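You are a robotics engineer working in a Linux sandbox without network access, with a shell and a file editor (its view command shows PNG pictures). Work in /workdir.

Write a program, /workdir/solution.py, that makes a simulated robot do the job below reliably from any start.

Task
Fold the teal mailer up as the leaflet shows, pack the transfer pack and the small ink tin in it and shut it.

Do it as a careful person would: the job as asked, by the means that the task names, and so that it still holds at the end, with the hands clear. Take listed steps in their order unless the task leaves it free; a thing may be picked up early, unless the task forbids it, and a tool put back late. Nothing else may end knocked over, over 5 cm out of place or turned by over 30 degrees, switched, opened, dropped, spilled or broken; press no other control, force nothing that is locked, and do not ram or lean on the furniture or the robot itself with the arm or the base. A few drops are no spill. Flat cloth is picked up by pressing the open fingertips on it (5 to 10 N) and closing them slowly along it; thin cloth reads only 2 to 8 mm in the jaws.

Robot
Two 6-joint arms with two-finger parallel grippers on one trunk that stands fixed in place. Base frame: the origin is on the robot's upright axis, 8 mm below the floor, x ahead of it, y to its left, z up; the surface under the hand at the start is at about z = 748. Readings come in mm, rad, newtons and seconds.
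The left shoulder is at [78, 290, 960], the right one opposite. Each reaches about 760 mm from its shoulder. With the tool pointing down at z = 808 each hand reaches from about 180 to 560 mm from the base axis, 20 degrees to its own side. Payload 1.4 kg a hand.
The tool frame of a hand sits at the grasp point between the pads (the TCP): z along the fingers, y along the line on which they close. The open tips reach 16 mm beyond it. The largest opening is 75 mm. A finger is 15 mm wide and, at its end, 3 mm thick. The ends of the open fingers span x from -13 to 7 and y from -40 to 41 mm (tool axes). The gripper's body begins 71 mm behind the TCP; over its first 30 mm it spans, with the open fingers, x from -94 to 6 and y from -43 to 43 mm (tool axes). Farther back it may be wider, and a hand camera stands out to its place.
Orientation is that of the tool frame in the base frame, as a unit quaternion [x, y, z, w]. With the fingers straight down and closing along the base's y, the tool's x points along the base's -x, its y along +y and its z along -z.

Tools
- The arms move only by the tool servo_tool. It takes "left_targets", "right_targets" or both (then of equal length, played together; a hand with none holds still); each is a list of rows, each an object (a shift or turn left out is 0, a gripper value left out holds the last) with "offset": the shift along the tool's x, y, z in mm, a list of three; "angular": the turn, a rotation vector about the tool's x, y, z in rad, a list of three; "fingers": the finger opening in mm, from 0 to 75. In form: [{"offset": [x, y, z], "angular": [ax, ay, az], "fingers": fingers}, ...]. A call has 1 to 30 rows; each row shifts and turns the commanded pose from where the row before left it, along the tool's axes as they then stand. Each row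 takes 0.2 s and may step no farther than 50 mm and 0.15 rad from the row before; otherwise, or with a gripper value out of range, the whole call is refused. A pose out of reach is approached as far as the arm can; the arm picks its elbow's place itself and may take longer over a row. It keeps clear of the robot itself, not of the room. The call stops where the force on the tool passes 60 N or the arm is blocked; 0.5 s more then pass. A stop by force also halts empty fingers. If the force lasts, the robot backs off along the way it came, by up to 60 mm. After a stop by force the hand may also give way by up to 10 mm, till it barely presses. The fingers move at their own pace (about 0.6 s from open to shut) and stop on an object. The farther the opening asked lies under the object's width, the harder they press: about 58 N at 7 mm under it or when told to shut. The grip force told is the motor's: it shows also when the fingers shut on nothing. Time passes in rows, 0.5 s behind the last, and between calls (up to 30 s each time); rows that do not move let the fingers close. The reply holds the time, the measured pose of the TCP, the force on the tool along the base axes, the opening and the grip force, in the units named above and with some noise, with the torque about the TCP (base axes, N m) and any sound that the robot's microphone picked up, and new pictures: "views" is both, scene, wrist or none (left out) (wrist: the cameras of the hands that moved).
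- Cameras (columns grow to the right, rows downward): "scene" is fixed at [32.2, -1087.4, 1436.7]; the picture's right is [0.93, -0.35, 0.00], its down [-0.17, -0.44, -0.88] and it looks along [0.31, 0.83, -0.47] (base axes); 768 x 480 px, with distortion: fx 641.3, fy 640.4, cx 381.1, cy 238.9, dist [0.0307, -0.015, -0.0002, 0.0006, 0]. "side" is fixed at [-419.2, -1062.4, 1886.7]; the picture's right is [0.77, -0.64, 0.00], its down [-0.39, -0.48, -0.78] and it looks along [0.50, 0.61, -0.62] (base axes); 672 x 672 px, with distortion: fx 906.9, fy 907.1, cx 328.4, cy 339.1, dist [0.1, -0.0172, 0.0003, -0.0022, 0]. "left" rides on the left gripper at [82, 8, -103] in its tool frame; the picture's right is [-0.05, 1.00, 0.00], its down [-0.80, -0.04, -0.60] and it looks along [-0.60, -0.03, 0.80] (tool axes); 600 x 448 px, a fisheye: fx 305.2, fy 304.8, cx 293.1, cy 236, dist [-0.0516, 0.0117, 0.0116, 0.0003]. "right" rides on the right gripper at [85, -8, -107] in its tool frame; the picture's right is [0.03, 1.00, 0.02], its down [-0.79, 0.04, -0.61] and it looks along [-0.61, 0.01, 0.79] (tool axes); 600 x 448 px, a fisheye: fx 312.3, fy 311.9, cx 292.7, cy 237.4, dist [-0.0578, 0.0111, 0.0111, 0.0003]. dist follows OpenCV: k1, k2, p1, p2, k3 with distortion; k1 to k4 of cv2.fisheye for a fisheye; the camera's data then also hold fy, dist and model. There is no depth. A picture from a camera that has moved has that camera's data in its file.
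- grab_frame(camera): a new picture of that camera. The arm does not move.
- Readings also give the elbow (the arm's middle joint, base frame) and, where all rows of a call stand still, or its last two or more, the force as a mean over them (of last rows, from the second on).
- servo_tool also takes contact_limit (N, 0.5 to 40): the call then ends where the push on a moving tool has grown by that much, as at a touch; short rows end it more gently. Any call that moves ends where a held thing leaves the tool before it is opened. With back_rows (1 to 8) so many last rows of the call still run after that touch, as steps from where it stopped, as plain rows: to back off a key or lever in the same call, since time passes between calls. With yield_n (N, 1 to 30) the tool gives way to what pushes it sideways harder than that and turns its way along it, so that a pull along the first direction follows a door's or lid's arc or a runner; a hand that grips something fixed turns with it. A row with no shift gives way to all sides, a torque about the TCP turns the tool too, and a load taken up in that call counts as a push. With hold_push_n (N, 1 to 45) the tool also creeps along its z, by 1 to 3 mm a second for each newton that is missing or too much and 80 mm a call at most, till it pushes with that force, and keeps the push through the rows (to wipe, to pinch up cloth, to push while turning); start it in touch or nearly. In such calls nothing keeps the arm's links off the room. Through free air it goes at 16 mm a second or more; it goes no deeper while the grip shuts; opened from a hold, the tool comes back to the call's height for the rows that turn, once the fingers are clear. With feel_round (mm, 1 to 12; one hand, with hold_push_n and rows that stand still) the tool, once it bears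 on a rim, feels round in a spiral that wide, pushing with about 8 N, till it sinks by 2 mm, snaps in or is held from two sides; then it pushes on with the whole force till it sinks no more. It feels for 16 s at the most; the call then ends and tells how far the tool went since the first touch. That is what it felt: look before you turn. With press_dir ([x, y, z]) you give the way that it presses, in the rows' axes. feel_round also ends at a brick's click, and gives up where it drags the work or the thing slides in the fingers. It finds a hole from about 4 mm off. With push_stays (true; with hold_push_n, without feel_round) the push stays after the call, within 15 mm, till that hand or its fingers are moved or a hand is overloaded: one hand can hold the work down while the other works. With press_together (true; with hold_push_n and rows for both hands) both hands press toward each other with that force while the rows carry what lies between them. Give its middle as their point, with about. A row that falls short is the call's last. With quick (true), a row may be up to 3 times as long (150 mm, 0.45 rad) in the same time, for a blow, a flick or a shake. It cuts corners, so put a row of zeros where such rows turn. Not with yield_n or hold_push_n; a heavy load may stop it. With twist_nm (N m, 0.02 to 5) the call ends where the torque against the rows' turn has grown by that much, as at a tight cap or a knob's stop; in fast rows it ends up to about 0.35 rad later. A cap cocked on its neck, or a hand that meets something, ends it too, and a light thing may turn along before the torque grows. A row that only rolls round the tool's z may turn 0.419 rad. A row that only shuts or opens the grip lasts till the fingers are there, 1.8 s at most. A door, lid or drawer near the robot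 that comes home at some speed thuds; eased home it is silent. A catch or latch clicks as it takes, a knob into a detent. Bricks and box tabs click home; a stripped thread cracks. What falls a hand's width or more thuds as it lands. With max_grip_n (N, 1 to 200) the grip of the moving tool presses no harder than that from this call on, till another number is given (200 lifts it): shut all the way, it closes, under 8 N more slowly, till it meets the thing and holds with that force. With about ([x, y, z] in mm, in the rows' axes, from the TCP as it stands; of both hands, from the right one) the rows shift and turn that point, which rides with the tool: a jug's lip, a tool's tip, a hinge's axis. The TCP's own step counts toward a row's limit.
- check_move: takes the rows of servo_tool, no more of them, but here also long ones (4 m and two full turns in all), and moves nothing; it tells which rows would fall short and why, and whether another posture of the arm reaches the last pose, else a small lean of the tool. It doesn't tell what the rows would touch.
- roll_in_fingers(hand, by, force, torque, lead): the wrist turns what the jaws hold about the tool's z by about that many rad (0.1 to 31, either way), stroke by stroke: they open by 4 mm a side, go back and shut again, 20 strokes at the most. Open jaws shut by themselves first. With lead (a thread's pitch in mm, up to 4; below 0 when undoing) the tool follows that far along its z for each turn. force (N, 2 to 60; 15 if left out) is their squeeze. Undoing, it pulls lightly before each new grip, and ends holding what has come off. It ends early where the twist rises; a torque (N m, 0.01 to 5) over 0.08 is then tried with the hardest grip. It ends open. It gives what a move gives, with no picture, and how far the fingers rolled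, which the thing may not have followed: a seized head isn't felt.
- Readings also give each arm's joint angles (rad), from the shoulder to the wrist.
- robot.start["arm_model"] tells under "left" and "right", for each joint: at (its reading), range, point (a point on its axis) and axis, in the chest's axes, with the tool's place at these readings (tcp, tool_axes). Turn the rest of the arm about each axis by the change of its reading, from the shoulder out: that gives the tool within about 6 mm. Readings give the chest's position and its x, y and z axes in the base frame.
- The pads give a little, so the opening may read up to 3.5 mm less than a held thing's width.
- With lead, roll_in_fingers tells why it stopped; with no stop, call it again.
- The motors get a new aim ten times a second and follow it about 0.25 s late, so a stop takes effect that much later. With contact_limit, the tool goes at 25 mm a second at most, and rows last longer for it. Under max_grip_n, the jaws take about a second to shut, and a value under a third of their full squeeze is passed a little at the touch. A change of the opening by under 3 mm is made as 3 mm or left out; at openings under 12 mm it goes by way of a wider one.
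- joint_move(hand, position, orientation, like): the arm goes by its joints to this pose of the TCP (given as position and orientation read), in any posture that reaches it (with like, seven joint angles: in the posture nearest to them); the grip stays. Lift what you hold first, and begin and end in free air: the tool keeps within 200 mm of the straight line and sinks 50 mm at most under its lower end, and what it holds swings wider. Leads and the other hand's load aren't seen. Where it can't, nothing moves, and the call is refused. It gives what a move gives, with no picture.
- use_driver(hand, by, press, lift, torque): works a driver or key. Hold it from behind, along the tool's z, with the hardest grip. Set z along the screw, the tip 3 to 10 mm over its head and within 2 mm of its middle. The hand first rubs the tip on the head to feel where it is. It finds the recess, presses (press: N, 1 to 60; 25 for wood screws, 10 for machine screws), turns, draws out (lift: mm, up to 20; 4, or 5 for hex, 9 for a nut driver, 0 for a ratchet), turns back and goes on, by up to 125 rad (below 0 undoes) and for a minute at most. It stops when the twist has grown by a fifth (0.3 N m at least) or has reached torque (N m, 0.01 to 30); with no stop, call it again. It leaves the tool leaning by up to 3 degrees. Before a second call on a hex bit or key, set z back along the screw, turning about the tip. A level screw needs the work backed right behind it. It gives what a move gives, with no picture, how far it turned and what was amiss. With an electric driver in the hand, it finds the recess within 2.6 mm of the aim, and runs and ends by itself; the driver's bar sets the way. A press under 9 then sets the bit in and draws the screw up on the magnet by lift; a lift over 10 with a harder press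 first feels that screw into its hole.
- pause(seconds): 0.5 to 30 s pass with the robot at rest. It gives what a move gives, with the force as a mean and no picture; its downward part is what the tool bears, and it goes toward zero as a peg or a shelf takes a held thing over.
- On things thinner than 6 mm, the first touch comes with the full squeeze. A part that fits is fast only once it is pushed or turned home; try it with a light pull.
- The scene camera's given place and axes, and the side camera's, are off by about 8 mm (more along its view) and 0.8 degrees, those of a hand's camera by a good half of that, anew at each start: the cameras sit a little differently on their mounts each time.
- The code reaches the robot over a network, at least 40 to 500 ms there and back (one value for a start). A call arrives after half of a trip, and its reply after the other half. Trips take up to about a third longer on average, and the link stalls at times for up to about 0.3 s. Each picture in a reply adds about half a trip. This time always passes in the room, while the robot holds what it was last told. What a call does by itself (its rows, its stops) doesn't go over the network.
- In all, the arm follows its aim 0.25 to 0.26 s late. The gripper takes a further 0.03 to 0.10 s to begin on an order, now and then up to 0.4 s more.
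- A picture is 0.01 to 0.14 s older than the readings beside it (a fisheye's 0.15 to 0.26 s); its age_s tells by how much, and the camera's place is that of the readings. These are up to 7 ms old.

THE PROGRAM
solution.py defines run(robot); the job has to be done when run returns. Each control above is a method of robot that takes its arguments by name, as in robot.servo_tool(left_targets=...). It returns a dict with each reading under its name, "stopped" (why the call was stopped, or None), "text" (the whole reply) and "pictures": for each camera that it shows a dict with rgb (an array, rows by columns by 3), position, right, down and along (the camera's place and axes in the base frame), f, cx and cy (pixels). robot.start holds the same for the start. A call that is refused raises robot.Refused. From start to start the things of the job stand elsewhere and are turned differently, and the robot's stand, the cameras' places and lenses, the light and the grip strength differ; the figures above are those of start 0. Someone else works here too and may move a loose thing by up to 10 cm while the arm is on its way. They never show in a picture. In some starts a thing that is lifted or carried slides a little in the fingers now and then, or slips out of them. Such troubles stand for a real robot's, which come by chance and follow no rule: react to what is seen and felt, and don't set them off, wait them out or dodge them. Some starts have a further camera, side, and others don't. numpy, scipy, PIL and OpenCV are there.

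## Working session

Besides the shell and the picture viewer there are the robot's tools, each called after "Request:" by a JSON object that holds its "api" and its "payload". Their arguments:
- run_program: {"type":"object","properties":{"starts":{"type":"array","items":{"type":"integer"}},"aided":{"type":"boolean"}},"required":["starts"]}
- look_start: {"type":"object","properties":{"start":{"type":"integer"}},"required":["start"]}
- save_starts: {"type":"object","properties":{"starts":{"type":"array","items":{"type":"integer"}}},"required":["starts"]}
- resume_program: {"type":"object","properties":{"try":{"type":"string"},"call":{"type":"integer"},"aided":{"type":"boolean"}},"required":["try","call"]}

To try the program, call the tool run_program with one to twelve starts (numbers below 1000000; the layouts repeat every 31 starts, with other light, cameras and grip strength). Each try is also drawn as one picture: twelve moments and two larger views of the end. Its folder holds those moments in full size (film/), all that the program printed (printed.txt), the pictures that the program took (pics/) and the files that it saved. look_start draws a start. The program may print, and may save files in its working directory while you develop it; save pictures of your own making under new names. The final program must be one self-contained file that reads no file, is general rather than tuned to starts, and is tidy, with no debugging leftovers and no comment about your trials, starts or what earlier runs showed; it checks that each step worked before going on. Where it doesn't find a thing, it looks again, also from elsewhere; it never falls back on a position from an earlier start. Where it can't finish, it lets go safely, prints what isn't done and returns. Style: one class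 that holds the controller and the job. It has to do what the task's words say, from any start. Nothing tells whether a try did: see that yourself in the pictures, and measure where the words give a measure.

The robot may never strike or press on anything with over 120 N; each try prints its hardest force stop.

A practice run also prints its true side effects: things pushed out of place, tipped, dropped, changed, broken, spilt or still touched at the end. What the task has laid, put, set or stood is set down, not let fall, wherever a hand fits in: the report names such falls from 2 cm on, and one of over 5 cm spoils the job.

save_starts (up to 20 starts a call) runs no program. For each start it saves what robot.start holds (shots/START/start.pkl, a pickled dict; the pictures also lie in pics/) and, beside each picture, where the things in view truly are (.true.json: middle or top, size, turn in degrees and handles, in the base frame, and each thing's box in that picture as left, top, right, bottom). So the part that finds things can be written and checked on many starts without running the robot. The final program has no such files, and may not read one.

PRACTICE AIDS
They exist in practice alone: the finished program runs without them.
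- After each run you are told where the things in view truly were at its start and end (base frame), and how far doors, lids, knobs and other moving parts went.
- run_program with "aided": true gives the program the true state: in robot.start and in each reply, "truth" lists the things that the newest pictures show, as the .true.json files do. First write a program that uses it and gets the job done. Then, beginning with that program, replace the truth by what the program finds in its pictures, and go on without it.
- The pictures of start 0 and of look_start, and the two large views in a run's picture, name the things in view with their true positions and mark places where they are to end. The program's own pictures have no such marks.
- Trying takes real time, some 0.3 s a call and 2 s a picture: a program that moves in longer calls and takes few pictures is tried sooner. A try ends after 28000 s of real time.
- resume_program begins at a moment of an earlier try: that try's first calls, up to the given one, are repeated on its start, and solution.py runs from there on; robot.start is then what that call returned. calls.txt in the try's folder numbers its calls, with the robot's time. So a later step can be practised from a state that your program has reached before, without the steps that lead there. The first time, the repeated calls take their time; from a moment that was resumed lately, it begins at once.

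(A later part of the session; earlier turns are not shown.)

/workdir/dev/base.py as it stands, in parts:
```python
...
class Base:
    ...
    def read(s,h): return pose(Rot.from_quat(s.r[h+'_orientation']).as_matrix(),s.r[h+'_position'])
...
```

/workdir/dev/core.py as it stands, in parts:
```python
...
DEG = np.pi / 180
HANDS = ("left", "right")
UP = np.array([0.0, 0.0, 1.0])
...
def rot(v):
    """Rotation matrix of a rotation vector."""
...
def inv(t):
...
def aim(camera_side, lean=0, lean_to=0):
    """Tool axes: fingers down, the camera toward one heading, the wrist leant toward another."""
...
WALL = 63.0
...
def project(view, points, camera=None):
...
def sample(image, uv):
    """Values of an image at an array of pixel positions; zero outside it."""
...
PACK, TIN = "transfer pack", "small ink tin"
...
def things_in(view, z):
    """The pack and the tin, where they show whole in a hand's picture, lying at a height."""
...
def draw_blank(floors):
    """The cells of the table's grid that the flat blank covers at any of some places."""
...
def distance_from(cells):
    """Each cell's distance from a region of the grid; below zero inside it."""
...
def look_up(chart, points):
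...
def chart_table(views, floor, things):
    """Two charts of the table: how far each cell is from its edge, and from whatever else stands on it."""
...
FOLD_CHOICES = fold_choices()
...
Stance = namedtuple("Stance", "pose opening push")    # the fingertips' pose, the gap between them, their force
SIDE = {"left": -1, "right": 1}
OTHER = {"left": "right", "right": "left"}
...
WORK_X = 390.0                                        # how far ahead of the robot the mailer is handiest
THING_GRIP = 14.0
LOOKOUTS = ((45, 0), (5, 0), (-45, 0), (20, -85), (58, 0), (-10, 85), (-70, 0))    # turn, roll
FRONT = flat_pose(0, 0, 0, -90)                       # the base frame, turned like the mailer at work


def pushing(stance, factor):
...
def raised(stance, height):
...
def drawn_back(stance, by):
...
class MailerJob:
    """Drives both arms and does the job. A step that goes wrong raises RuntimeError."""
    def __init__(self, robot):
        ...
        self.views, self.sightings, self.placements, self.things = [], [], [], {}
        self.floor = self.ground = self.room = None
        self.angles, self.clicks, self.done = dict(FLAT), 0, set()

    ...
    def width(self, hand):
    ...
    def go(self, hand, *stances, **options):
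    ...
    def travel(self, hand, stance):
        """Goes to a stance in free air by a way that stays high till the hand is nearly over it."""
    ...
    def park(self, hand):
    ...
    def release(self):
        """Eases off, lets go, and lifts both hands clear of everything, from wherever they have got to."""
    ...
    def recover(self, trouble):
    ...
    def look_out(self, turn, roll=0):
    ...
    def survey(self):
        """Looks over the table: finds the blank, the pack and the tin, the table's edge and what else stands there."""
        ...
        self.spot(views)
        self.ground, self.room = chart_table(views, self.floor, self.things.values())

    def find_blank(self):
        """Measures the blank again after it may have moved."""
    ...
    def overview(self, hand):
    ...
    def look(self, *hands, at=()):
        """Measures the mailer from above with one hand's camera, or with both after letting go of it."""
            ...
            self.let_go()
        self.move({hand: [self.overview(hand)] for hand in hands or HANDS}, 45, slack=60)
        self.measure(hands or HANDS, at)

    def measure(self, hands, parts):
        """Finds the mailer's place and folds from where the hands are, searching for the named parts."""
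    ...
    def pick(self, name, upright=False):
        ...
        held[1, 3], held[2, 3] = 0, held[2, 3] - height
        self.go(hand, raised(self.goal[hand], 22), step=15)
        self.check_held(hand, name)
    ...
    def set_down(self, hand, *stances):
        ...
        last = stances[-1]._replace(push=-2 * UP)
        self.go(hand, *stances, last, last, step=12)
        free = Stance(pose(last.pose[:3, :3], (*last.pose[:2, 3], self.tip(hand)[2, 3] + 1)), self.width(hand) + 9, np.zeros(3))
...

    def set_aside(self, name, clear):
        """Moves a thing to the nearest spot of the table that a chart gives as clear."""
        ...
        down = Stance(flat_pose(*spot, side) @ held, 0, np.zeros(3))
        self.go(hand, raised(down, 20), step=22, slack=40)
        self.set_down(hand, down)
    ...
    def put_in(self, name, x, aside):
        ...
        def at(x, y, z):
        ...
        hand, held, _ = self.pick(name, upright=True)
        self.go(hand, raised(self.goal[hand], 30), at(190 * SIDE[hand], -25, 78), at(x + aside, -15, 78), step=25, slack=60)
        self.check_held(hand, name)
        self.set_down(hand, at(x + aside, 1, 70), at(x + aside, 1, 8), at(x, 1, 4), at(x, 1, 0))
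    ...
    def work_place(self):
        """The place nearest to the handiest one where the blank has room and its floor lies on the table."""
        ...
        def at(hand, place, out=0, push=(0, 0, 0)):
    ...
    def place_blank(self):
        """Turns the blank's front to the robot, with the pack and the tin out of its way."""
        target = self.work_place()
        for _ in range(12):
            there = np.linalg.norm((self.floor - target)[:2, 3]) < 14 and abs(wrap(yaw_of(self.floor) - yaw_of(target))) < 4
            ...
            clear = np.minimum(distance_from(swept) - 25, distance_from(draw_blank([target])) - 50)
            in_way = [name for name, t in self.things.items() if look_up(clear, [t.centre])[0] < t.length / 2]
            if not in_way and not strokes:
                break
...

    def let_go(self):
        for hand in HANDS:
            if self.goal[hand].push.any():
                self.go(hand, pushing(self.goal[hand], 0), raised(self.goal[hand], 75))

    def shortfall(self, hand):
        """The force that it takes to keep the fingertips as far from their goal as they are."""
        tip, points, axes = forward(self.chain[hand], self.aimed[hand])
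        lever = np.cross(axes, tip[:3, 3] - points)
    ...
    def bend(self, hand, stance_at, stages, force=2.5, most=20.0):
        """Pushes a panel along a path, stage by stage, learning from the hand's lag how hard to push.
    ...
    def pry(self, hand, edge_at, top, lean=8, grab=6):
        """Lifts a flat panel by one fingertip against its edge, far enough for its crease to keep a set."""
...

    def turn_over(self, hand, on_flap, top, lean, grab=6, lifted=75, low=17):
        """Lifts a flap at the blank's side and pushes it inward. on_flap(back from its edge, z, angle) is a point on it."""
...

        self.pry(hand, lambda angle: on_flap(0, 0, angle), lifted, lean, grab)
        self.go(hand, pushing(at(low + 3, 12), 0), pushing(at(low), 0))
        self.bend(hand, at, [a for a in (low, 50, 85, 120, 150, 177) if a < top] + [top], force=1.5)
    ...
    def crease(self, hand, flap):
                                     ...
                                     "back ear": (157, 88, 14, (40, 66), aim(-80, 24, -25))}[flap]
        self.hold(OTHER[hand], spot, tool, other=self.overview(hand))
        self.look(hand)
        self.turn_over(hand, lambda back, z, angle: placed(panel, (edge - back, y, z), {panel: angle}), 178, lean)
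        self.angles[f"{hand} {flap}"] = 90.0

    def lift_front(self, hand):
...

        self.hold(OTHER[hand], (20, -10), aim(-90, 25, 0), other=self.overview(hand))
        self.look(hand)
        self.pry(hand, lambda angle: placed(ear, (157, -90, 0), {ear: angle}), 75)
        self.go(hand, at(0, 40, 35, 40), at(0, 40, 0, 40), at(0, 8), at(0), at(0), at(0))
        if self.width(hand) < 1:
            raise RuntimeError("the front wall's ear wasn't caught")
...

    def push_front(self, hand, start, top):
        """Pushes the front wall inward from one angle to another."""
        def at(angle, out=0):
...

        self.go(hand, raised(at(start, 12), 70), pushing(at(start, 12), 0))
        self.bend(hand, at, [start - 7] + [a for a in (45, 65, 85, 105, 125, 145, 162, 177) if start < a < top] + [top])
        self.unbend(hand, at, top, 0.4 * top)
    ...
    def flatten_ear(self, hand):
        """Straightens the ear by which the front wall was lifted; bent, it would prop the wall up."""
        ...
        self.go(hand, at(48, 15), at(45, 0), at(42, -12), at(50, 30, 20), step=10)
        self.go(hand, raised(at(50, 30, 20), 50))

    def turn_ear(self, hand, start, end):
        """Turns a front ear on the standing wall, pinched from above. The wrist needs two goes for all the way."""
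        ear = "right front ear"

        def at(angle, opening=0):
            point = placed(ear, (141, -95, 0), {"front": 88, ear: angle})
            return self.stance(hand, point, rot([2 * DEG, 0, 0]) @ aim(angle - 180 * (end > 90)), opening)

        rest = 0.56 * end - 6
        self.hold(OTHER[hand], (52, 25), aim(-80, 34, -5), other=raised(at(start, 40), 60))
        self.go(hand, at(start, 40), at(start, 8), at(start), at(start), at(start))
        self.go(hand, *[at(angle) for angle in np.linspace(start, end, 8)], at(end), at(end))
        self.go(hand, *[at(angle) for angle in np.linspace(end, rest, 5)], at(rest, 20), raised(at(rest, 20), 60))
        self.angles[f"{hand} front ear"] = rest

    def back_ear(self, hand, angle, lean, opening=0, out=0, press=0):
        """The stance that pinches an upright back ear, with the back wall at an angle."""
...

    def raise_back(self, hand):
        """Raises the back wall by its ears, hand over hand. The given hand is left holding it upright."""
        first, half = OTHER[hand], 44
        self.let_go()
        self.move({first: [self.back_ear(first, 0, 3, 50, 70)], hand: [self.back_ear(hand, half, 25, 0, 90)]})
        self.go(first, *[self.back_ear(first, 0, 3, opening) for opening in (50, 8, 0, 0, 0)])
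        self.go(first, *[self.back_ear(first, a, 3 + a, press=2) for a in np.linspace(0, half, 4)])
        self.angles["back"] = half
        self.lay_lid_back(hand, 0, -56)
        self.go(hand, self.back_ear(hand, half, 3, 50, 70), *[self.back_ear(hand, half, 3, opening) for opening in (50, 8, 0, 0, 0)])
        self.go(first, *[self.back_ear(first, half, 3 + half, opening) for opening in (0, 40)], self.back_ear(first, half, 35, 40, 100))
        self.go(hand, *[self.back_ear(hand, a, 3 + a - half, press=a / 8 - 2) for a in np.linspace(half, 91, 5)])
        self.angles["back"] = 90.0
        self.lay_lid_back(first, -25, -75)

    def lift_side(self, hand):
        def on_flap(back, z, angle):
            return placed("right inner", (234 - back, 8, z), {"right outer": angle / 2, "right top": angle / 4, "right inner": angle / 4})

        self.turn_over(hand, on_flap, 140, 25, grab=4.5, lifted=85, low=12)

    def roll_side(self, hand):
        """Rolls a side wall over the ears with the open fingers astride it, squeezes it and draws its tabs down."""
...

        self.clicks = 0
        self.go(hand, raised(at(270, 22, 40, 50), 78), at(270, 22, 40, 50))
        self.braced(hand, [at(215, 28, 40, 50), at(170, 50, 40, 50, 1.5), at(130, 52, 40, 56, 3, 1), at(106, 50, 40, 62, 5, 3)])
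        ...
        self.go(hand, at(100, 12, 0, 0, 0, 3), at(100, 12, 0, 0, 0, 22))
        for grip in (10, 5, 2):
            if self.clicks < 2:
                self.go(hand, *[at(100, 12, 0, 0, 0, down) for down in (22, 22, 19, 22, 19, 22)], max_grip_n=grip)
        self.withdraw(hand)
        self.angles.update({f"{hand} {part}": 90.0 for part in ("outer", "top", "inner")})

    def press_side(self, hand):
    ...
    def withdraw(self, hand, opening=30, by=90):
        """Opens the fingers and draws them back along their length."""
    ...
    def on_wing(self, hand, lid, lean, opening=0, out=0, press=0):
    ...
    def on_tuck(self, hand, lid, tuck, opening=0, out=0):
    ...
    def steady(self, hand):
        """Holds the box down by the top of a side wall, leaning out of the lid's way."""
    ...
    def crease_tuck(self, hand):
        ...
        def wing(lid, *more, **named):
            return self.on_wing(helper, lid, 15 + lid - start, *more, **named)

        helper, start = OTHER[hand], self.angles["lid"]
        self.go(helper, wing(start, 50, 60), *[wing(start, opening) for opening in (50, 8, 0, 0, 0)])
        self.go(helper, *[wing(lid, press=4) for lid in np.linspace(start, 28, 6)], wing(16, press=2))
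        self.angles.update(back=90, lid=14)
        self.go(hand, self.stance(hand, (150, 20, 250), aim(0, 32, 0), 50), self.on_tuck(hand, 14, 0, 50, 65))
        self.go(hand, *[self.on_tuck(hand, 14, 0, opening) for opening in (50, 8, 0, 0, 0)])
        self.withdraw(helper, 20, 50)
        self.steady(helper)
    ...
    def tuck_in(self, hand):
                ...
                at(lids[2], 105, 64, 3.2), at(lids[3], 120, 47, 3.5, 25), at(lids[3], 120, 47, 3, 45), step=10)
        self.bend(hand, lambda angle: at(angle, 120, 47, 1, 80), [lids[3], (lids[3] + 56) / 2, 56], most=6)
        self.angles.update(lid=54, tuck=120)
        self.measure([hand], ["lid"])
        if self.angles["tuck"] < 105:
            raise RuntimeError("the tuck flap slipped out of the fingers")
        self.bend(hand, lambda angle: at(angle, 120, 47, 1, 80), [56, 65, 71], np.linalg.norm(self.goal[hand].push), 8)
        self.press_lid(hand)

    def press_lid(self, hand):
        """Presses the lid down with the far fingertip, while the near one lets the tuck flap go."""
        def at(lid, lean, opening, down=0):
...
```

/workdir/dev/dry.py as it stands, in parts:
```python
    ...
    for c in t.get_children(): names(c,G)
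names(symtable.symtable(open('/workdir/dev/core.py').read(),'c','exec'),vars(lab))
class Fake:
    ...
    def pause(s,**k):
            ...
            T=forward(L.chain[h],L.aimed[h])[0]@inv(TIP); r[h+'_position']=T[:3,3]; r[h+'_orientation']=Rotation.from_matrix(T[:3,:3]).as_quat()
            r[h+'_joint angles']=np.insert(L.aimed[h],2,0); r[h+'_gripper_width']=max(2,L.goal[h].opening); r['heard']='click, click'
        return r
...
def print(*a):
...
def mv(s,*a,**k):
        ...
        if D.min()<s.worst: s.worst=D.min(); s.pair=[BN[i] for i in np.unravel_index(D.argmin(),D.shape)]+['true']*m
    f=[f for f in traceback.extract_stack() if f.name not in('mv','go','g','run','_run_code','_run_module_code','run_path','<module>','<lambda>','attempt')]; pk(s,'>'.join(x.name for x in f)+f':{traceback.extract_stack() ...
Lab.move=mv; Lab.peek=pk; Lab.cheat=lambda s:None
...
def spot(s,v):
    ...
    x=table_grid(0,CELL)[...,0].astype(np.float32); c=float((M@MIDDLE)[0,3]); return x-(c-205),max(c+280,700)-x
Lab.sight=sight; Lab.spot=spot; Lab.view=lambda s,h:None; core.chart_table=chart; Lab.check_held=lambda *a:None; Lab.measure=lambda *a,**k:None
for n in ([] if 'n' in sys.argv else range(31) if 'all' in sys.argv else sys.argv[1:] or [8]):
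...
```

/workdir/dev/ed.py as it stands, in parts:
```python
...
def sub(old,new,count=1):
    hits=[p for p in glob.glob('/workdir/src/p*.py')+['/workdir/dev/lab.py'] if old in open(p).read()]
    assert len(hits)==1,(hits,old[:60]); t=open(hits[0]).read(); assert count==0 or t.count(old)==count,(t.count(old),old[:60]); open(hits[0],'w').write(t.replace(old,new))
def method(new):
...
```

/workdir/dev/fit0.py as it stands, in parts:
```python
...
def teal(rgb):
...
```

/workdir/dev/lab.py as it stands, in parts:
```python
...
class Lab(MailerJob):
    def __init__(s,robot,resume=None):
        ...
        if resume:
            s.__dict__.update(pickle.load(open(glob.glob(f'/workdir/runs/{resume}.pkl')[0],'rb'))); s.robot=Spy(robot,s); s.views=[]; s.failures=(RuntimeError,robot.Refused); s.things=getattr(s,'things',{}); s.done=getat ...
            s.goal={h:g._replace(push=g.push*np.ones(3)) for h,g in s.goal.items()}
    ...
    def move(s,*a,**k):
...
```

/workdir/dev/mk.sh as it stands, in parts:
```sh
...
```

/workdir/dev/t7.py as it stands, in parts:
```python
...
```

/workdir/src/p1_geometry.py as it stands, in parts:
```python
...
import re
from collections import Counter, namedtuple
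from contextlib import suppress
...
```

Request:
{"api": "resume_program", "payload": {"try": "072_start5", "call": 459, "aided": true}}

```text
start 5: the program ran to its end; ended at 843 s after 12 calls; force stops 0; side effects: order box lid is still touched; order box flap is still touched; order box right roll is still touched; picture: runs/073_start5/film.png
truly, at the start (base frame, mm): teal mailer middle [382.0, 22.0, 749.0], turned -63.0 degrees; transfer pack middle [348.0, 388.0, 756.0], turned -78.0 degrees; teal mailer inside top [386.0, 23.0, 751.0], turned -63.0 degrees; small ink tin middle [290.0, -232.0, 757.0], turned 47.0 degrees; teal mailer right front ear middle [358.0, -133.0, 749.0], turned to -0.0 degrees (shut 90.0, open 0.0); teal mailer front wall middle [300.0, -20.0, 749.0], turned to 0.0 degrees (shut 90.0, open 0.0); teal mailer left back ear middle [407.0, 177.0, 749.0], turned to 0.0 degrees (shut 90.0, open 0.0); teal mailer left inner wall middle [290.0, 204.0, 749.0], turned to 0.0 degrees (shut 90.0, open 0.0); teal mailer left wall top middle [306.0, 173.0, 749.0], turned to 0.0 degrees (shut 90.0, open 0.0); teal mailer left outer wall middle [322.0, 142.0, 749.0], turned to 0.0 degrees (shut 90.0, open 0.0); teal mailer right outer wall middle [443.0, -99.0, 749.0], turned to 0.0 degrees (shut 90.0, open 0.0); teal mailer left lid wing middle [496.0, 208.0, 749.0], turned to 0.0 degrees (shut 90.0, open 0.0); teal mailer right wall top middle [459.0, -130.0, 749.0], turned to 0.0 degrees (shut 90.0, open 0.0); teal mailer right inner wall middle [474.0, -161.0, 749.0], turned to 0.0 degrees (shut 90.0, open 0.0); teal mailer left front ear middle [243.0, 94.0, 749.0], turned to -0.0 degrees (shut 90.0, open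 0.0); teal mailer right back ear middle [522.0, -51.0, 749.0], turned to 0.0 degrees (shut 90.0, open 0.0)
truly, at the end (base frame, mm): teal mailer middle [395.0, 2.0, 749.0], turned -85.0 degrees; transfer pack middle [388.0, 30.0, 759.0], turned -86.0 degrees; teal mailer inside top [399.0, 2.0, 751.0], turned -85.0 degrees; small ink tin middle [399.0, -57.0, 760.0], turned 123.0 degrees; teal mailer right lid wing middle [399.0, -91.0, 826.0], turned to 88.9 degrees (shut 90.0, open 0.0); teal mailer right wall top middle [403.0, -97.0, 812.0], turned to 86.7 degrees (shut 90.0, open 0.0); teal mailer tuck flap middle [355.0, -2.0, 850.0], turned to 122.5 degrees (shut 90.0, open 0.0); teal mailer right outer wall middle [403.0, -101.0, 781.0], turned to 90.4 degrees (shut 90.0, open 0.0); teal mailer right inner wall middle [403.0, -94.0, 781.0], turned to 92.6 degrees (shut 90.0, open 0.0); teal mailer lid middle [406.0, 2.0, 845.0], turned to 55.6 degrees (shut 90.0, open 0.0); teal mailer left lid wing middle [385.0, 91.0, 826.0], turned to 95.3 degrees (shut 90.0, open 0.0); teal mailer left wall top middle [387.0, 102.0, 812.0], turned to 87.6 degrees (shut 90.0, open 0.0); teal mailer front wall middle [334.0, -3.0, 780.0], turned to 89.4 degrees (shut 90.0, open 0.0); teal mailer left inner wall middle [388.0, 98.0, 781.0], turned to 91.8 degrees (shut 90.0, open 0.0); teal mailer left outer wall middle [387.0, 105.0, 781.0], turned to 89.6 degrees (shut 90.0, open 0.0); teal mailer back wall middle [456.0, 6.0, 781.0], turned to 91.0 degrees (shut 90.0, open 0.0)
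truly, parts that move: teal mailer right front ear turns from 90 (shut) to 0 (open) degrees: -0 at the start, -0 to 90 on the way, 90 at the end; teal mailer front wall turns from 90 (shut) to 0 (open) degrees: 0 at the start, 0 to 89.4 on the way, 89.4 at the end; teal mailer left back ear turns from 90 (shut) to 0 (open) degrees: 0 at the start, 0 to 0 on the way, 0 at the end; teal mailer left inner wall turns from 90 (shut) to 0 (open) degrees: 0 at the start, 0 to 91.8 on the way, 91.8 at the end; teal mailer left wall top turns from 90 (shut) to 0 (open) degrees: 0 at the start, 0 to 87.6 on the way, 87.6 at the end; teal mailer left outer wall turns from 90 (shut) to 0 (open) degrees: 0 at the start, 0 to 89.6 on the way, 89.6 at the end; teal mailer right outer wall turns from 90 (shut) to 0 (open) degrees: 0 at the start, 0 to 90.4 on the way, 90.4 at the end; teal mailer left lid wing turns from 90 (shut) to 0 (open) degrees: 0 at the start, 0 to 95.3 on the way, 95.3 at the end
RuntimeError('the tuck flap slipped out of the fingers') '' [('run', 11), ('tuck_in', 1481)]
```

```bash
cd /workdir && ./L | sed -E 's/ r\[(10|9).*//'
```

```text
073_start5
1 g | B=90 F=89 lid=4 tuck=65 Lt=88 Li=92 Lw=95 Rfe=90 Ro=90 Rt=87 Ri=93 Rw=89 | box[4 -2 0] l[48 50 234] e[-1 -2 -5] f[2 -4 -1] w72
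 near [52 -32] far [46 -38]
tuck_in 463 Lbe=90 Lfe=90 Lo=90 Rbe=90 | box[8 -3] yaw-1 ERR Rw+5 
2 g | lid=31 tuck=122 | box[7 -3 0] l[23 -2 130] e[1 -3 -4] f[-1 3 5] w45 g3
 near [44 -2] far [-46 -1]
3 g | lid=43 | box[7 -3 0] l[23 -16 115] e[1 -3 -4] f[-3 2 2] w46 g2
 near [46 -3] far [-45 1]
4 g | lid=56 | box[7 -3 0] l[23 -26 98] e[0 -3 -3] f[0 0 2] w46 g2
 near [46 -3] far [-44 0]
tuck_in 471 | box[3 1] yaw1 ERR lid+29 tuck-32 Rw+5 0.72
RuntimeError('the tuck flap slipped out of the fingers') '' [('run', 11), ('tuck_in', 1481)]
```

```bash
cd /workdir && python3 - <<'E'
import sys; sys.path.insert(0,'/workdir/dev')
from ed import *
sub('''        self.bend(hand, lambda angle: at(angle, 120, 47, 1, 80), [lids[3], (lids[3] + 56) / 2, 56], most=6)
        self.angles.update(lid=54, tuck=120)
        self.measure([hand], ["lid"])
        if self.angles["tuck"] < 105:
            raise RuntimeError("the tuck flap slipped out of the fingers")
        self.bend(hand, lambda angle: at(angle, 120, 47, 1, 80), [56, 65, 71], np.linalg.norm(self.goal[hand].push), 8)
''','''        if self.reply[f"{hand}_grasp_force"] < 0.6:
            raise RuntimeError("the tuck flap isn't between the fingers")
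        self.bend(hand, lambda angle: at(angle, 120, 47, 1, 80), np.linspace(lids[3], 71, 5), most=7)
''')
E
python3 dev/dry.py 2>&1 | grep -v card; sed -i "s/r\['heard'\]='click, click'/r['heard']='click, click'; r[h+'_grasp_force']=3/" dev/dry.py; python3 dev/dry.py 2>&1 | grep -v card
```

```text
RuntimeError("the tuck flap isn't between the fingers") '' [('run', 11), ('tuck_in', 1478)]
dry done
dry done
```

Request:
{"api": "resume_program", "payload": {"try": "072_start5", "call": 459, "aided": true}}

```text
start 5: the program ran to its end; ended at 860 s after 23 calls; force stops 0; side effects: none; picture: runs/074_start5/film.png
truly, at the start (base frame, mm): teal mailer middle [382.0, 22.0, 749.0], turned -63.0 degrees; transfer pack middle [348.0, 388.0, 756.0], turned -78.0 degrees; teal mailer inside top [386.0, 23.0, 751.0], turned -63.0 degrees; small ink tin middle [290.0, -232.0, 757.0], turned 47.0 degrees; teal mailer right front ear middle [358.0, -133.0, 749.0], turned to -0.0 degrees (shut 90.0, open 0.0); teal mailer front wall middle [300.0, -20.0, 749.0], turned to 0.0 degrees (shut 90.0, open 0.0); teal mailer left back ear middle [407.0, 177.0, 749.0], turned to 0.0 degrees (shut 90.0, open 0.0); teal mailer left inner wall middle [290.0, 204.0, 749.0], turned to 0.0 degrees (shut 90.0, open 0.0); teal mailer left wall top middle [306.0, 173.0, 749.0], turned to 0.0 degrees (shut 90.0, open 0.0); teal mailer left outer wall middle [322.0, 142.0, 749.0], turned to 0.0 degrees (shut 90.0, open 0.0); teal mailer right outer wall middle [443.0, -99.0, 749.0], turned to 0.0 degrees (shut 90.0, open 0.0); teal mailer left lid wing middle [496.0, 208.0, 749.0], turned to 0.0 degrees (shut 90.0, open 0.0); teal mailer right wall top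 middle [459.0, -130.0, 749.0], turned to 0.0 degrees (shut 90.0, open 0.0); teal mailer right inner wall middle [474.0, -161.0, 749.0], turned to 0.0 degrees (shut 90.0, open 0.0); teal mailer left front ear middle [243.0, 94.0, 749.0], turned to -0.0 degrees (shut 90.0, open 0.0); teal mailer right back ear middle [522.0, -51.0, 749.0], turned to 0.0 degrees (shut 90.0, open 0.0)
truly, at the end (base frame, mm): teal mailer middle [395.0, 2.0, 749.0], turned -85.0 degrees; transfer pack middle [388.0, 30.0, 759.0], turned -86.0 degrees; teal mailer inside top [399.0, 2.0, 751.0], turned -85.0 degrees; small ink tin middle [399.0, -57.0, 760.0], turned 123.0 degrees; teal mailer right wall top middle [403.0, -98.0, 812.0], turned to 86.7 degrees (shut 90.0, open 0.0); teal mailer left wall top middle [387.0, 102.0, 812.0], turned to 87.6 degrees (shut 90.0, open 0.0); teal mailer right lid wing middle [403.0, -90.0, 786.0], turned to 89.2 degrees (shut 90.0, open 0.0); teal mailer right outer wall middle [403.0, -101.0, 781.0], turned to 89.6 degrees (shut 90.0, open 0.0); teal mailer right inner wall middle [403.0, -94.0, 782.0], turned to 92.7 degrees (shut 90.0, open 0.0); teal mailer left lid wing middle [388.0, 91.0, 787.0], turned to 95.3 degrees (shut 90.0, open 0.0); teal mailer left outer wall middle [387.0, 105.0, 781.0], turned to 89.6 degrees (shut 90.0, open 0.0); teal mailer left inner wall middle [387.0, 98.0, 781.0], turned to 91.8 degrees (shut 90.0, open 0.0); teal mailer lid middle [395.0, 2.0, 810.0], turned to 90.9 degrees (shut 90.0, open 0.0); teal mailer front wall middle [333.0, -3.0, 780.0], turned to 89.0 degrees (shut 90.0, open 0.0); teal mailer tuck flap middle [336.0, -3.0, 780.0], turned to 88.7 degrees (shut 90.0, open 0.0); teal mailer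 back wall middle [456.0, 7.0, 781.0], turned to 91.2 degrees (shut 90.0, open 0.0)
truly, parts that move: teal mailer right front ear turns from 90 (shut) to 0 (open) degrees: -0 at the start, -0 to 90 on the way, 90 at the end; teal mailer front wall turns from 90 (shut) to 0 (open) degrees: 0 at the start, 0 to 89.4 on the way, 89 at the end; teal mailer left back ear turns from 90 (shut) to 0 (open) degrees: 0 at the start, 0 to 0 on the way, 0 at the end; teal mailer left inner wall turns from 90 (shut) to 0 (open) degrees: 0 at the start, 0 to 91.8 on the way, 91.8 at the end; teal mailer left wall top turns from 90 (shut) to 0 (open) degrees: 0 at the start, 0 to 87.6 on the way, 87.6 at the end; teal mailer left outer wall turns from 90 (shut) to 0 (open) degrees: 0 at the start, 0 to 89.6 on the way, 89.6 at the end; teal mailer right outer wall turns from 90 (shut) to 0 (open) degrees: 0 at the start, 0 to 90.4 on the way, 89.6 at the end; teal mailer left lid wing turns from 90 (shut) to 0 (open) degrees: 0 at the start, 0 to 95.3 on the way, 95.3 at the end
```

```bash
cd /workdir && ./L | sed -E 's/ r\[(10|9).*//' | tail -12
```

```text
 near [45 -3] far [-44 0]
4 g | lid=51 | box[7 -3 0] yaw-1 l[22 -23 106] e[0 -4 -3] f[-1 1 4] w47 g2
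 near [45 -3] far [-44 0]
5 g | lid=60 | box[7 -3 0] yaw-1 l[23 -29 91] e[0 -3 -2] f[1 -1 4] w47 g1
 near [46 -3] far [-43 0]
6 g | lid=72 | box[7 -3 0] yaw-1 l[23 -32 73] e[1 -2 -5] f[1 -2 4] w47 g2
 near [46 -2] far [-44 1]
7 g | B=91 lid=91 tuck=89 | box[7 -3 0] l[20 -48 63] e[-2 3 -2] f[0 1 -2] w64
 near [5 -19] far [-45 -1]
8 g | | box[7 -3 0] l[21 -58 233] e[-1 -1 -1] f[1 -1 -2] w73
 near [-165 -34] far [-43 -170]
run 482 | box[0 -1] yaw1 
```

```bash
cd /workdir
cut -c1-150 runs/065*/log.txt | head -40
```

```text
[374.    6.1 750.4] -88.33592316316643
SAVED flat call 103 clock 166.8 real 116
crease 108  | box[0 0] yaw0 
run 125  | box[0 0] yaw0 
crease 130 Lw=96 | box[0 0] yaw0 
run 147  | box[0 0] yaw0 
lift_front 152  | box[0 0] yaw0 
run 162 F=23 Rfe=34 | box[0 0] yaw0 
run 174 F=48 | box[0 0] yaw0 
run 180 F=38 Rfe=11 | box[0 0] yaw0 
run 197 F=88 Lfe=-36 Rfe=-36 | box[0 0] yaw0 
SAVED front call 197 clock 337.6 real 272
run 205 Lfe=7 Rw=94 | box[0 0] yaw0 
run 216 Lfe=86 | box[0 0] yaw0 
run 224 Rfe=7 | box[0 0] yaw0 
run 235 Rfe=86 | box[1 0] yaw0 
crease 240  | box[-1  0] yaw0 
run 257 Lbe=95 | box[0 0] yaw0 
crease 262  | box[0 0] yaw0 
run 279 Rbe=94 | box[0 0] yaw0 
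SAVED ears call 279 clock 510.1 real 423
run 294 B=87 lid=-38 Lbe=88 Rbe=89 | box[-3  1] yaw1 
run 307 Rt=12 | box[0 1] yaw1 
run 320 Rt=52 Ri=48 | box[ 1 -1] yaw0 
run 328 B=37 Ro=48 | box[0 2] yaw0 
SAVED one call 328 clock 619.7 real 585
run 333 Ro=45 Rt=56 Ri=52 | box[2 3] yaw2 
run 346 Lbe=92 Lo=44 Lt=7 | box[0 1] yaw-0 
run 361 B=33 Lbe=84 Lo=51 Lt=34 Li=72 Rt=52 Ri=48 | box[0 1] yaw-0 
run 367 Lbe=88 | box[0 0] yaw-0 
[382.    6.2 750.4] -84.33592316316643
SAVED open call 367 clock 702.0 real 685
run 383  | box[ 1 -1] yaw-0 
run 399 Ro=49 | box[0 0] yaw-0 
SAVED packed call 399 clock 764.2 real 727
tuck_in 412 Rbe=96 Rt=61 Ri=56 | box[0 0] yaw-0 
run 420 Rt=52 Ri=48 | box[-1 -1] yaw-0 
```

```bash
cd /workdir && cat > /tmp/a.py <<'E'
import sys; sys.path.insert(0,'/workdir/dev')
from lab import *
V=load_views('065*')+load_views('067*'); ims=[]
for v in V:
    if v['world'] is None: continue
    F,A=true_state(v); T=things_in(v,F[2,3]-1.5); o=[]
    for n,ts in T.items():
        for t in ts:
            e=(t.centre-apply(v['world'],v['truth'][n]['centre']))[:2]
            o.append(f"{n[-3:]}{apply(inv(F),t.centre)[:2].round()} e{np.linalg.norm(e):.0f}")
    if o: print(v['file'][:3],v['file'][11:16],*o,end=' | ')
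    if v['file'][:3]=='067' and v['file'][11:14] in('444','445'): ims.append(draw_fit(v,F,A))
montage(ims,2)
E
python3 /tmp/a.py | cut -c1-1800
```

```text
065 125_r ack[-387.  -34.] e2 | 065 130_r ack[-387.  -33.] e2 | 065 147_r ack[-391.  -33.] e5 | 065 162_r ack[-389.  -34.] e2 | 065 197_r ack[-388.  -30.] e5 | 065 216_r ack[-390.  -34.] e3 | 065 235_r ack[-391.  -32.] e5 | 065 257_r ack[-383.  -31.] e6 | 065 279_r ack[-388.  -34.] e1 | 065 328_r ack[-387.  -19.] e6 | 065 361_r ack[-392.  -12.] e5 | 065 367_r ack[-391.  -12.] e5 | 065 371_l ack[-388.  -15.] e2 | 065 383_r ack[-37.   1.] e7 | 065 387_r tin[ 323. -117.] e2 | 065 398_l tin[71.  4.] e13 | 065 412_l tin[67. -4.] e9 | 065 419_l tin[69.  7.] e12 | 065 420_r ack[-23.   1.] e7 | 067 354_r ack[-391.   -6.] e7 | 067 407_r ack[-391.   -8.] e7 | 067 413_r ack[-390.   -8.] e6 | 067 417_l ack[-388.  -12.] e1 | 067 429_r ack[-33.  -1.] e6 | 067 433_r tin[ 325. -115.] e1 | 067 444_l ack[-17.  -1.] e12 tin[70.  4.] e12 | 067 469_l tin[67. -6.] e10 | 
```

View /workdir/v/a.png

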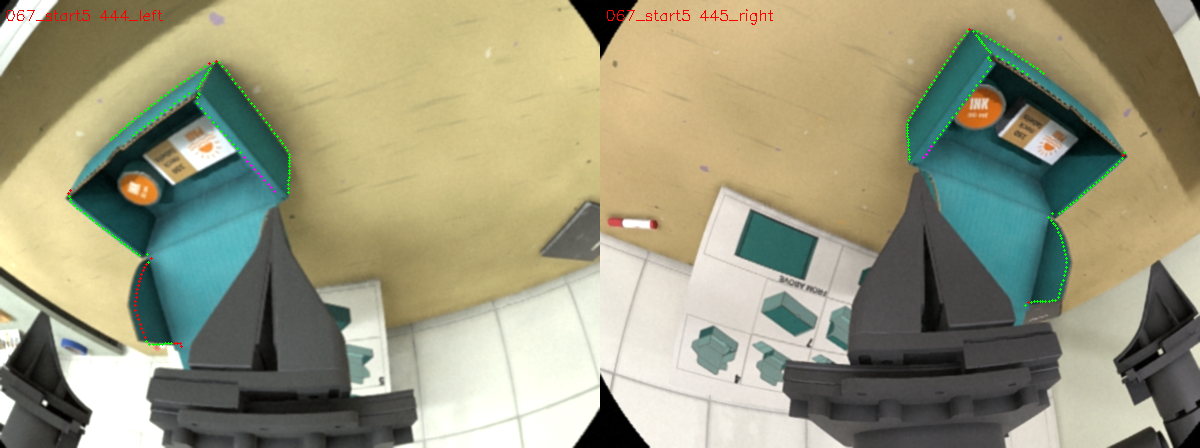

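```bash
cd /workdir && cp -r src /tmp/src_074 && python3 - <<'E'
import sys; sys.path.insert(0,'/workdir/dev')
from ed import *
method('''
    def hold(self, hand, spot, tool):
        """Presses the mailer on the table at a spot, and has the other hand's camera measure it there."""
        down, before = self.stance(hand, (*spot, 3), tool, push=-UP), self.floor
        self.go(hand, raised(down, 75), raised(down, 12))
        self.go(hand, pushing(down, 0), pushing(down, 20), step=12)
        self.look(OTHER[hand])
        if apart(before, self.floor) > 18:
            raise RuntimeError("the mailer has moved")

    def pinch(self, hand, stance, approach=60, grip=200):
        """Brings the open fingers to a stance along their length, and shuts them on the card between them."""
        shut = stance._replace(opening=0)
        self.go(hand, drawn_back(stance, approach), slack=30)
        self.go(hand, stance, stance._replace(opening=12), *[shut] * (3 if grip == 200 else 6), max_grip_n=grip)
        if not 1 < self.width(hand) < 15:
            raise RuntimeError("the fingers didn't catch the card")
''')
method('''
    def let_go(self):
        for hand in HANDS:
            if self.goal[hand].opening == 0 and self.width(hand) > 1:
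                self.withdraw(hand)
            elif self.goal[hand].push.any():
                self.go(hand, pushing(self.goal[hand], 0), raised(self.goal[hand], 75), slack=60)
''')
sub('def turn_over(self, hand, on_flap, top, lean,','def turn_over(self, hand, on_flap, start, top, lean,')
sub('''        self.pry(hand, lambda angle: on_flap(0, 0, angle), lifted, lean, grab)
''','''        if start < low + 4:
            self.pry(hand, lambda angle: on_flap(0, 0, angle), lifted, lean, grab)
        else:
            low = min(start - 8, 60)
            self.travel(hand, raised(at(low, 12), 50))
''')
sub('''        self.hold(OTHER[hand], spot, tool, other=self.overview(hand))
        self.look(hand)
        self.turn_over(hand, lambda back, z, angle: placed(panel, (edge - back, y, z), {panel: angle}), 178, lean)
''','''        self.hold(OTHER[hand], spot, tool)
        self.turn_over(hand, lambda back, z, angle: placed(panel, (edge - back, y, z), {panel: angle}),
                       self.angles[f"{hand} {flap}"], 178, lean)
''')
sub('''        self.hold(OTHER[hand], (20, -10), aim(-90, 25, 0), other=self.overview(hand))
        self.look(hand)
        self.pry(hand, lambda angle: placed(ear, (157, -90, 0), {ear: angle}), 75)
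        self.go(hand, at(0, 40, 35, 40), at(0, 40, 0, 40), at(0, 8), at(0), at(0), at(0))
''','''        self.hold(OTHER[hand], (20, -10), aim(-90, 25, 0))
        if self.angles[f"{hand} front ear"] < 24:
            self.pry(hand, lambda angle: placed(ear, (157, -90, 0), {ear: angle}), 75)
        self.go(hand, at(0, 40, 35, 40), at(0, 40, 0, 40), at(0, 8), at(0), at(0), at(0))
''')
sub('def push_front(self, hand, start, top):\n        """Pushes the front wall inward from one angle to another."""','def push_front(self, hand, top):\n        """Pushes the front wall inward to an angle."""')
sub('''        self.go(hand, raised(at(start, 12), 70), pushing(at(start, 12), 0))
''','''        start = min(self.angles["front"] - 2, 66)
        self.go(hand, raised(at(start, 12), 70), pushing(at(start, 12), 0))
''')
sub('''        self.go(hand, raised(at(50, 30, 20), 50))

''','''        self.go(hand, raised(at(50, 30, 20), 50))
        self.angles.update({"front": 38.0, f"{hand} front ear": 11.0})

    def raise_front(self, hand):
        """Folds the front wall right over, so that it springs back to upright. That bends its ears outward."""
        parts = ["front", f"{hand} front ear"]
        self.hold(OTHER[hand], (35, 25), aim(-70, 36, -5))
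        if self.angles[f"{hand} front ear"] > 20:
            self.push_front(hand, 95)
            self.look(hand, at=parts)
            self.flatten_ear(hand)
            self.look(hand, at=parts)
        self.push_front(hand, 178)
        self.angles.update({f"{side} front ear": -36.0 for side in HANDS})

''')
method('''
    def turn_ear(self, hand):
        """Turns a front ear inward on the standing wall, pinched from above. The wrist needs two goes for all the way."""
        def at(angle, opening=0):
            point = placed("right front ear", (141, -95, 0), {"front": wall, "right front ear": angle})
            return self.stance(hand, point, rot([(90 - wall) * DEG, 0, 0]) @ aim(angle - 180 * (end > 90)), opening)

        self.hold(OTHER[hand], (52, 25), aim(-80, 34, -5))
        wall, ear = self.angles["front"], self.angles[f"{hand} front ear"]
        start, end = (max(ear, -45), 43) if ear < -6 else (max(ear, 18), 162)
        rest = 0.56 * end - 6
        self.pinch(hand, at(start, 46))
        self.go(hand, *[at(angle) for angle in np.linspace(start, end, 8)], at(end), at(end))
        self.go(hand, *[at(angle) for angle in np.linspace(end, rest, 5)], at(rest, 20), raised(at(rest, 20), 60))
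        self.angles[f"{hand} front ear"] = rest
''')
method('''
    def lay_lid_back(self, hand, end):
        """Bends the lid back on the held back wall, which takes the wings out of the hands' way."""
        def at(angle, force=0):
            tilt = (self.angles["back"] + angle) * DEG
            point = placed("lid", (15, 205, 3), {"back": self.angles["back"], "lid": angle})
            return self.stance(hand, point, aim(-85, 38, -70), push=(0, force * np.sin(tilt), -force * np.cos(tilt)))

        start, clear = self.angles["lid"], self.stance(hand, (50, 30, 135), aim(-85, 38, -70))
        if start > end / 2 + 5:
            self.go(hand, clear, at(start + 12))
            self.go(hand, at(start - 23, 2.5), at(end, 3.5), at(end, 3.5), at(end / 2), step=14)
            self.angles["lid"] = end / 2
            self.go(hand, clear)
''')
method('''
    def raise_back(self, hand):
        """Raises the back wall by its ears, hand over hand. The given hand is left holding it upright."""
        first, start = OTHER[hand], self.angles["back"] - self.angles["floor"]
        half = max(start, 44)
        if start < half:
            self.move({first: [self.back_ear(first, start, 3, 50, 70)], hand: [self.back_ear(hand, half, 25, 0, 90)]})
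            self.pinch(first, self.back_ear(first, start, 3, 50))
            self.go(first, *[self.back_ear(first, a, 3 + a - start, press=2) for a in np.linspace(start, half, 4)])
            self.angles.update(floor=0.0, back=half)
            self.lay_lid_back(hand, -56)
        self.pinch(hand, self.back_ear(hand, half, half - 41, 50), 70)
        if start < half:
            lean = 3 + half - start
            self.go(first, *[self.back_ear(first, half, lean, opening) for opening in (0, 40)], self.back_ear(first, half, min(lean, 35), 40, 100))
        self.go(hand, *[self.back_ear(hand, a, a - 41, press=a / 8 - 2) for a in np.linspace(half, 91, 5)])
        self.angles.update(floor=0.0, back=88.0)
        self.lay_lid_back(first, -75)
''')
sub('''        self.turn_over(hand, on_flap, 140, 25, grab=4.5, lifted=85, low=12)
''','''        creases = FOLD_CHOICES[f"{hand} wall"][0]
        self.turn_over(hand, on_flap, np.dot([self.angles[name] for name in creases], (1.33, 0.7, 0.6)), 140, 25, 4.5, 85, 12)
        self.angles.update(zip(creases, (44.0, 14.0, 0.0)))
''')
sub('''        self.clicks = 0
        self.go(hand, raised(at(270''','''        self.go(hand, raised(at(270''')
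sub('''        for grip in (10, 5, 2):
            if self.clicks < 2:
                self.go(hand, *[at(100, 12, 0, 0, 0, down) for down in (22, 22, 19, 22, 19, 22)], max_grip_n=grip)
        self.withdraw(hand)
        self.angles.update({f"{hand} {part}": 90.0 for part in ("outer", "top", "inner")})
''','''        self.go(hand, *[at(100, 12, 0, 0, 0, down) for down in (22, 22, 19, 22, 19, 22)], max_grip_n=10)
        self.withdraw(hand)
        self.angles.update(zip(FOLD_CHOICES[f"{hand} wall"][0], (90.0, 75.0, 104.0)))
        self.angles.update({"front": 90.0, f"{hand} front ear": 90.0, f"{hand} back ear": 90.0})
''')
method('''
    def press_side(self, hand, force):
        """Presses a rolled side wall home from above."""
        top = self.stance(hand, (100, -8, WALL + 3), aim(0), 44, push=-UP)
        self.go(hand, raised(top, 35), raised(top, 8))
        self.go(hand, pushing(top, 0), pushing(top, force), pushing(top, force), pushing(top, 0), raised(top, 35), step=12)
        self.angles.update(zip(FOLD_CHOICES[f"{hand} wall"][0], (90.0, 88.0, 92.0)))

    def on_wall(self, hand, opening=0, tilt=0, press=0):
        """The stance that pinches a rolled side wall. Tilted inward, it keeps the box's far side down."""
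        return self.stance(hand, (100, -5, 30), rot([0, -tilt * DEG, 0]) @ aim(-90, 20, -90), opening, push=-press * UP)

    def rolled(self, hand):
        outer, top, inner = (self.angles[name] for name in FOLD_CHOICES[f"{hand} wall"][0])
        return outer > 82 and top + inner > 168

    def fold_side(self, hand):
        """Rolls a side wall over the ears till its tabs click, while the other hand holds the box."""
        holder, forces = OTHER[hand], [20, 30]
        if f"{holder} wall" in self.done:
            self.pinch(holder, self.on_wall(holder, 44), grip=25)
            self.go(holder, self.on_wall(holder, 0, 3, 12))
        else:
            self.raise_back(holder)
        self.clicks = 0
        for _ in range(8):
            self.look(hand, at=[f"{hand} wall"])
            if self.rolled(hand) and (self.clicks >= 2 or not forces):
                return self.done.add(f"{hand} wall")
            if self.rolled(hand):
                self.press_side(hand, forces.pop(0))
            elif self.angles[f"{hand} outer"] < 32:
                self.lift_side(hand)
            else:
                self.roll_side(hand)
        raise RuntimeError(f"the {hand} wall didn't lock")
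''')
sub('''        self.go(helper, wing(start, 50, 60), *[wing(start, opening) for opening in (50, 8, 0, 0, 0)])
''','''        self.pinch(helper, wing(start, 50))
''')
sub('''self.on_tuck(hand, 14, 0, 50, 65))
        self.go(hand, *[self.on_tuck(hand, 14, 0, opening) for opening in (50, 8, 0, 0, 0)])
''','''slack=60)
        self.pinch(hand, self.on_tuck(hand, 14, tuck, 50))
''')
sub('''        helper, start = OTHER[hand], self.angles["lid"]
''','''        helper, start, tuck = OTHER[hand], self.angles["lid"], self.angles["tuck"]
''')
sub('''            return self.on_wing(helper, lid, 15 + lid - start, *more, **named)''','''            return self.on_wing(helper, lid, 15 + lid - min(start, -30), *more, **named)''')
sub('''        self.go(hand, raised(self.goal[hand], 30), at(190 * SIDE[hand], -25, 78), at(x + aside, -15, 78), step=25, slack=60)
''','''        self.go(hand, at(215 * SIDE[hand], -25, 28), at(185 * SIDE[hand], -25, 78), at(x + aside, -15, 78), step=25, slack=60, sliding=0)
''')
sub('raised(self.goal[hand], 22), step=15)','raised(self.goal[hand], 22), step=15, sliding=0)')
sub('raised(down, 20), step=22, slack=40)','raised(down, 20), step=22, slack=40, sliding=0)')
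sub('*stances, last, last, step=12)','*stances, last, last, step=12, sliding=0)')
sub('''        target = self.work_place()
        for _ in range(12):''','''        target = self.target
        for _ in range(12):''')
sub('''        self.ground, self.room = chart_table(views, self.floor, self.things.values())
''','''        self.ground, self.room = chart_table(views, self.floor, self.things.values())
        self.target = self.work_place()
''')
sub('self.floor = self.ground = self.room = None','self.floor = self.target = self.ground = self.room = None')
sub('''            in_way = [name for name, t in self.things.items() if look_up(clear, [t.centre])[0] < t.length / 2]
''','''            in_way = self.in_way(clear)
''')
sub('''    def set_aside(self, name, clear):''','''    def in_way(self, clear):
        return [name for name, thing in self.things.items() if look_up(clear, [thing.centre])[0] < thing.length / 2]

    def set_aside(self, name, clear):''')
open('/workdir/src/p7_job.py','w').write('''
    def shut(self, hand):
        if self.angles["tuck"] < 45:
            self.crease_tuck(hand)
        else:
            self.steady(OTHER[hand])
            self.go(hand, self.stance(hand, (130, -20, 235), aim(0, 32, 0), 60), slack=60)
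        if self.angles["lid"] < 68:
            self.tuck_in(hand)
        self.press_lid(hand)

    # ---------------------------------------------------------- the whole job

    def handle(self):
        """A hand and its stance for pinching something that stands upright on the mailer, if anything does."""
        for hand in HANDS:
            if f"{hand} wall" in self.done:
                return hand, self.on_wall(hand, 44)
        if self.angles["front"] > UPRIGHT:
            hand = HANDS[int(self.floor[1, 3] < 0)]
            tool = rot([(90 - self.angles["front"]) * DEG, 0, 0]) @ aim(0, 15, 0)
            return hand, self.stance(hand, placed("front", (40, -98, 0), self.angles), tool, 44)
        for hand in HANDS:
            angle = self.angles[f"{hand} wing"]
            if angle > UPRIGHT:
                tool = rot([0, (90 - angle) * DEG, 0]) @ aim(-90, 35, -90)
                return hand, self.stance(hand, placed("right wing", (120, 185, 0), {"right wing": angle}), tool, 44)

    def bring_back(self):
        """Drags the mailer back to its work place; while it is flat, slides it there."""
        if not self.handle():
            self.find_blank()
            return self.place_blank()
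        hand, stance = self.handle()
        self.park(OTHER[hand])
        self.pinch(hand, stance, grip=25)
        self.target[2, 3] = self.floor[2, 3]
        there = Stance(self.target @ inv(self.floor) @ stance.pose, 0, stance.push)
        self.go(hand, raised(self.goal[hand], 4), raised(there, 4), there, step=14, slack=30)
        self.floor = self.target.copy()

    def filled(self):
        """How much of the box's floor, in square mm, the last pictures show covered by something that isn't teal."""
        points = apply(self.floor, np.mgrid[-84:85:4, -48:49:4, 14:15].reshape(3, -1).T)
        poses, votes = panel_poses(self.floor, self.angles), 0
        for view in self.views:
            shown = card_depth(poses, view["pose"][:3, 3], points) > 1
            votes = votes + shown * sample(view["evidence"], project(view, points))
        return 16 * np.sum(votes < -0.5)

    def pack(self, name, x, aside):
        before = self.filled()
        for _ in range(TRIES):
            self.attempt((), self.put_in, name, x, aside)
            if self.filled() > before + 700:
                return self.done.add(name)

    def open_steps(self):
        """What is still to do, in order: for each step its name, the parts that it moves, its method and arguments."""
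        angles = self.angles
        unrolled = [hand for hand in ("right", "left") if f"{hand} wall" not in self.done]
        clear = distance_from(draw_blank([self.floor, self.target])) - 50
        for name in self.in_way(clear + 25) if unrolled else ():
            yield f"move the {name} out of the way", (), self.set_aside, name, clear
        if angles["lid"] < 68 and apart(self.floor, self.target) > (25 if self.handle() else 45):
            yield "bring the mailer within reach", (), self.bring_back
        for hand in HANDS:
            if angles["back"] < 15 and angles[f"{hand} wing"] < UPRIGHT:
                yield f"crease the lid's {hand} wing", [f"{hand} wing"], self.crease, hand, "wing"
        if len(unrolled) == 2 and angles["front"] < UPRIGHT:
            parts = ["front", "right front ear", "left front ear"]
            yield "raise the front wall", parts, self.lift_front if angles["front"] < 15 else self.raise_front, "right"
        for hand in unrolled[::-1]:
            if angles[f"{hand} front ear"] < UPRIGHT and angles[f"{hand} outer"] < 15:
                yield f"turn the {hand} front ear in", [f"{hand} front ear"], self.turn_ear, hand
        for hand in HANDS:
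            if angles["back"] < 15 and angles[f"{hand} back ear"] < UPRIGHT:
                yield f"turn the {hand} back ear in", [f"{hand} back ear"], self.crease, hand, "back ear"
        for hand in unrolled:
            yield f"roll the {hand} wall over the ears", ["back", f"{hand} wall"], self.fold_side, hand
        for name, x, aside in ((PACK, -30, 0), (TIN, 52, 6)):
            if name not in self.done:
                yield f"put the {name} in", (), self.pack, name, x, aside
        if angles["lid"] < 86:
            yield "shut the lid", ["lid"], self.shut, "left"

    def find_mailer(self):
        """Looks for the mailer from high up, whatever has become of it, and then from near by."""
        for turn in (40, 58, 10, -30):
            with suppress(*self.failures):
                self.look_out(turn)
                self.measure(HANDS, FOLD_CHOICES)
                return self.look(at=FOLD_CHOICES)
        raise RuntimeError("the mailer was lost from sight")

    def attempt(self, parts, step, *arguments):
        """Takes a step, and then looks at what has come of it."""
        try:
            step(*arguments)
            self.look(at=parts)
        except self.failures as trouble:
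            self.recover(trouble)
            self.find_mailer()
        self.spot(self.views)
        self.done -= {f"{hand} wall" for hand in HANDS if self.angles[f"{hand} outer"] < UPRIGHT}

    def work(self):
        taken = []
        while step := next(self.open_steps(), None):
            if taken[-TRIES:] == [step[0]] * TRIES or len(taken) > 50:
                raise RuntimeError(f"it didn't work to {step[0]}")
            taken.append(step[0])
            self.attempt(*step[1:])

    def run(self):
        try:
            self.survey()
            self.place_blank()
            self.attempt((), self.calibrate)
            self.work()
            print("The mailer is folded, packed and shut.")
        except self.failures as trouble:
            left = ["the whole job"] if self.target is None else [step[0] for step in self.open_steps()]
            print(f"Giving up: {trouble}. Not done: {'; '.join(left)}.")
        self.release()


def run(robot):
    MailerJob(robot).run()
''')
sub('THING_GRIP = 14.0\n','THING_GRIP = 14.0\nUPRIGHT = 73.0                                        # degrees from which a flap or wall counts as standing\nTRIES = 5\n')
sub('from collections import Counter, namedtuple','from collections import namedtuple')
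sub('''        self.press_lid(hand)

    def press_lid''','''
    def press_lid''')
sub("s.done=getattr(s,'done',set());","s.done=getattr(s,'done',set()); s.target=getattr(s,'target',flat_pose(390,0,s.floor[2,3],-90));")
open('/workdir/dev/lab.py','a').write('''
def _attempt(s,parts,step,*a):
    s.log('>>',step.__name__,*[x for x in a if isinstance(x,str)]); MailerJob.attempt(s,parts,step,*a)
    if step.__name__=='put_in': s.log('filled',s.filled(),*[apply(inv(s.true_floor()),s.truth[n]['centre']).round() for n in(PACK,TIN) if n in s.truth])
def _recover(s,e):
    s.log('TROUBLE',s.calls,str(e)[:150],[f'{x.name}:{x.lineno}' for x in traceback.extract_tb(e.__traceback__) if x.name not in('g','go','move','mv','p2','attempt')]); MailerJob.recover(s,e)
Lab.attempt=_attempt; Lab.recover=_recover
''')
t=open('/workdir/dev/dry.py').read()
t=t.replace("Lab.measure=lambda *a,**k:None","Lab.measure=lambda *a,**k:None; import itertools; cnt=itertools.count(); Lab.filled=lambda s:1000*next(cnt)")
t=t.replace("max(2,L.goal[h].opening)","max(2*any(f.name in('pinch','lift_front','raise_back','fold_side','bring_back') for f in traceback.extract_stack()),L.goal[h].opening)").replace("'<lambda>','attempt'","'<lambda>','attempt','_attempt','work'")
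open('/workdir/dev/dry.py','w').write(t)
E
cat > dev/whole.py <<'E'
import sys; sys.path.insert(0,'/workdir/dev')
from lab import *
@guarded
def run(robot):
    Lab(robot).run()
E
cp dev/whole.py solution.py; python3 dev/dry.py 2>&1 | grep -v card
```

```text
8 lift_front:1330 SHELF
The mailer is folded, packed and shut.
dry done
```

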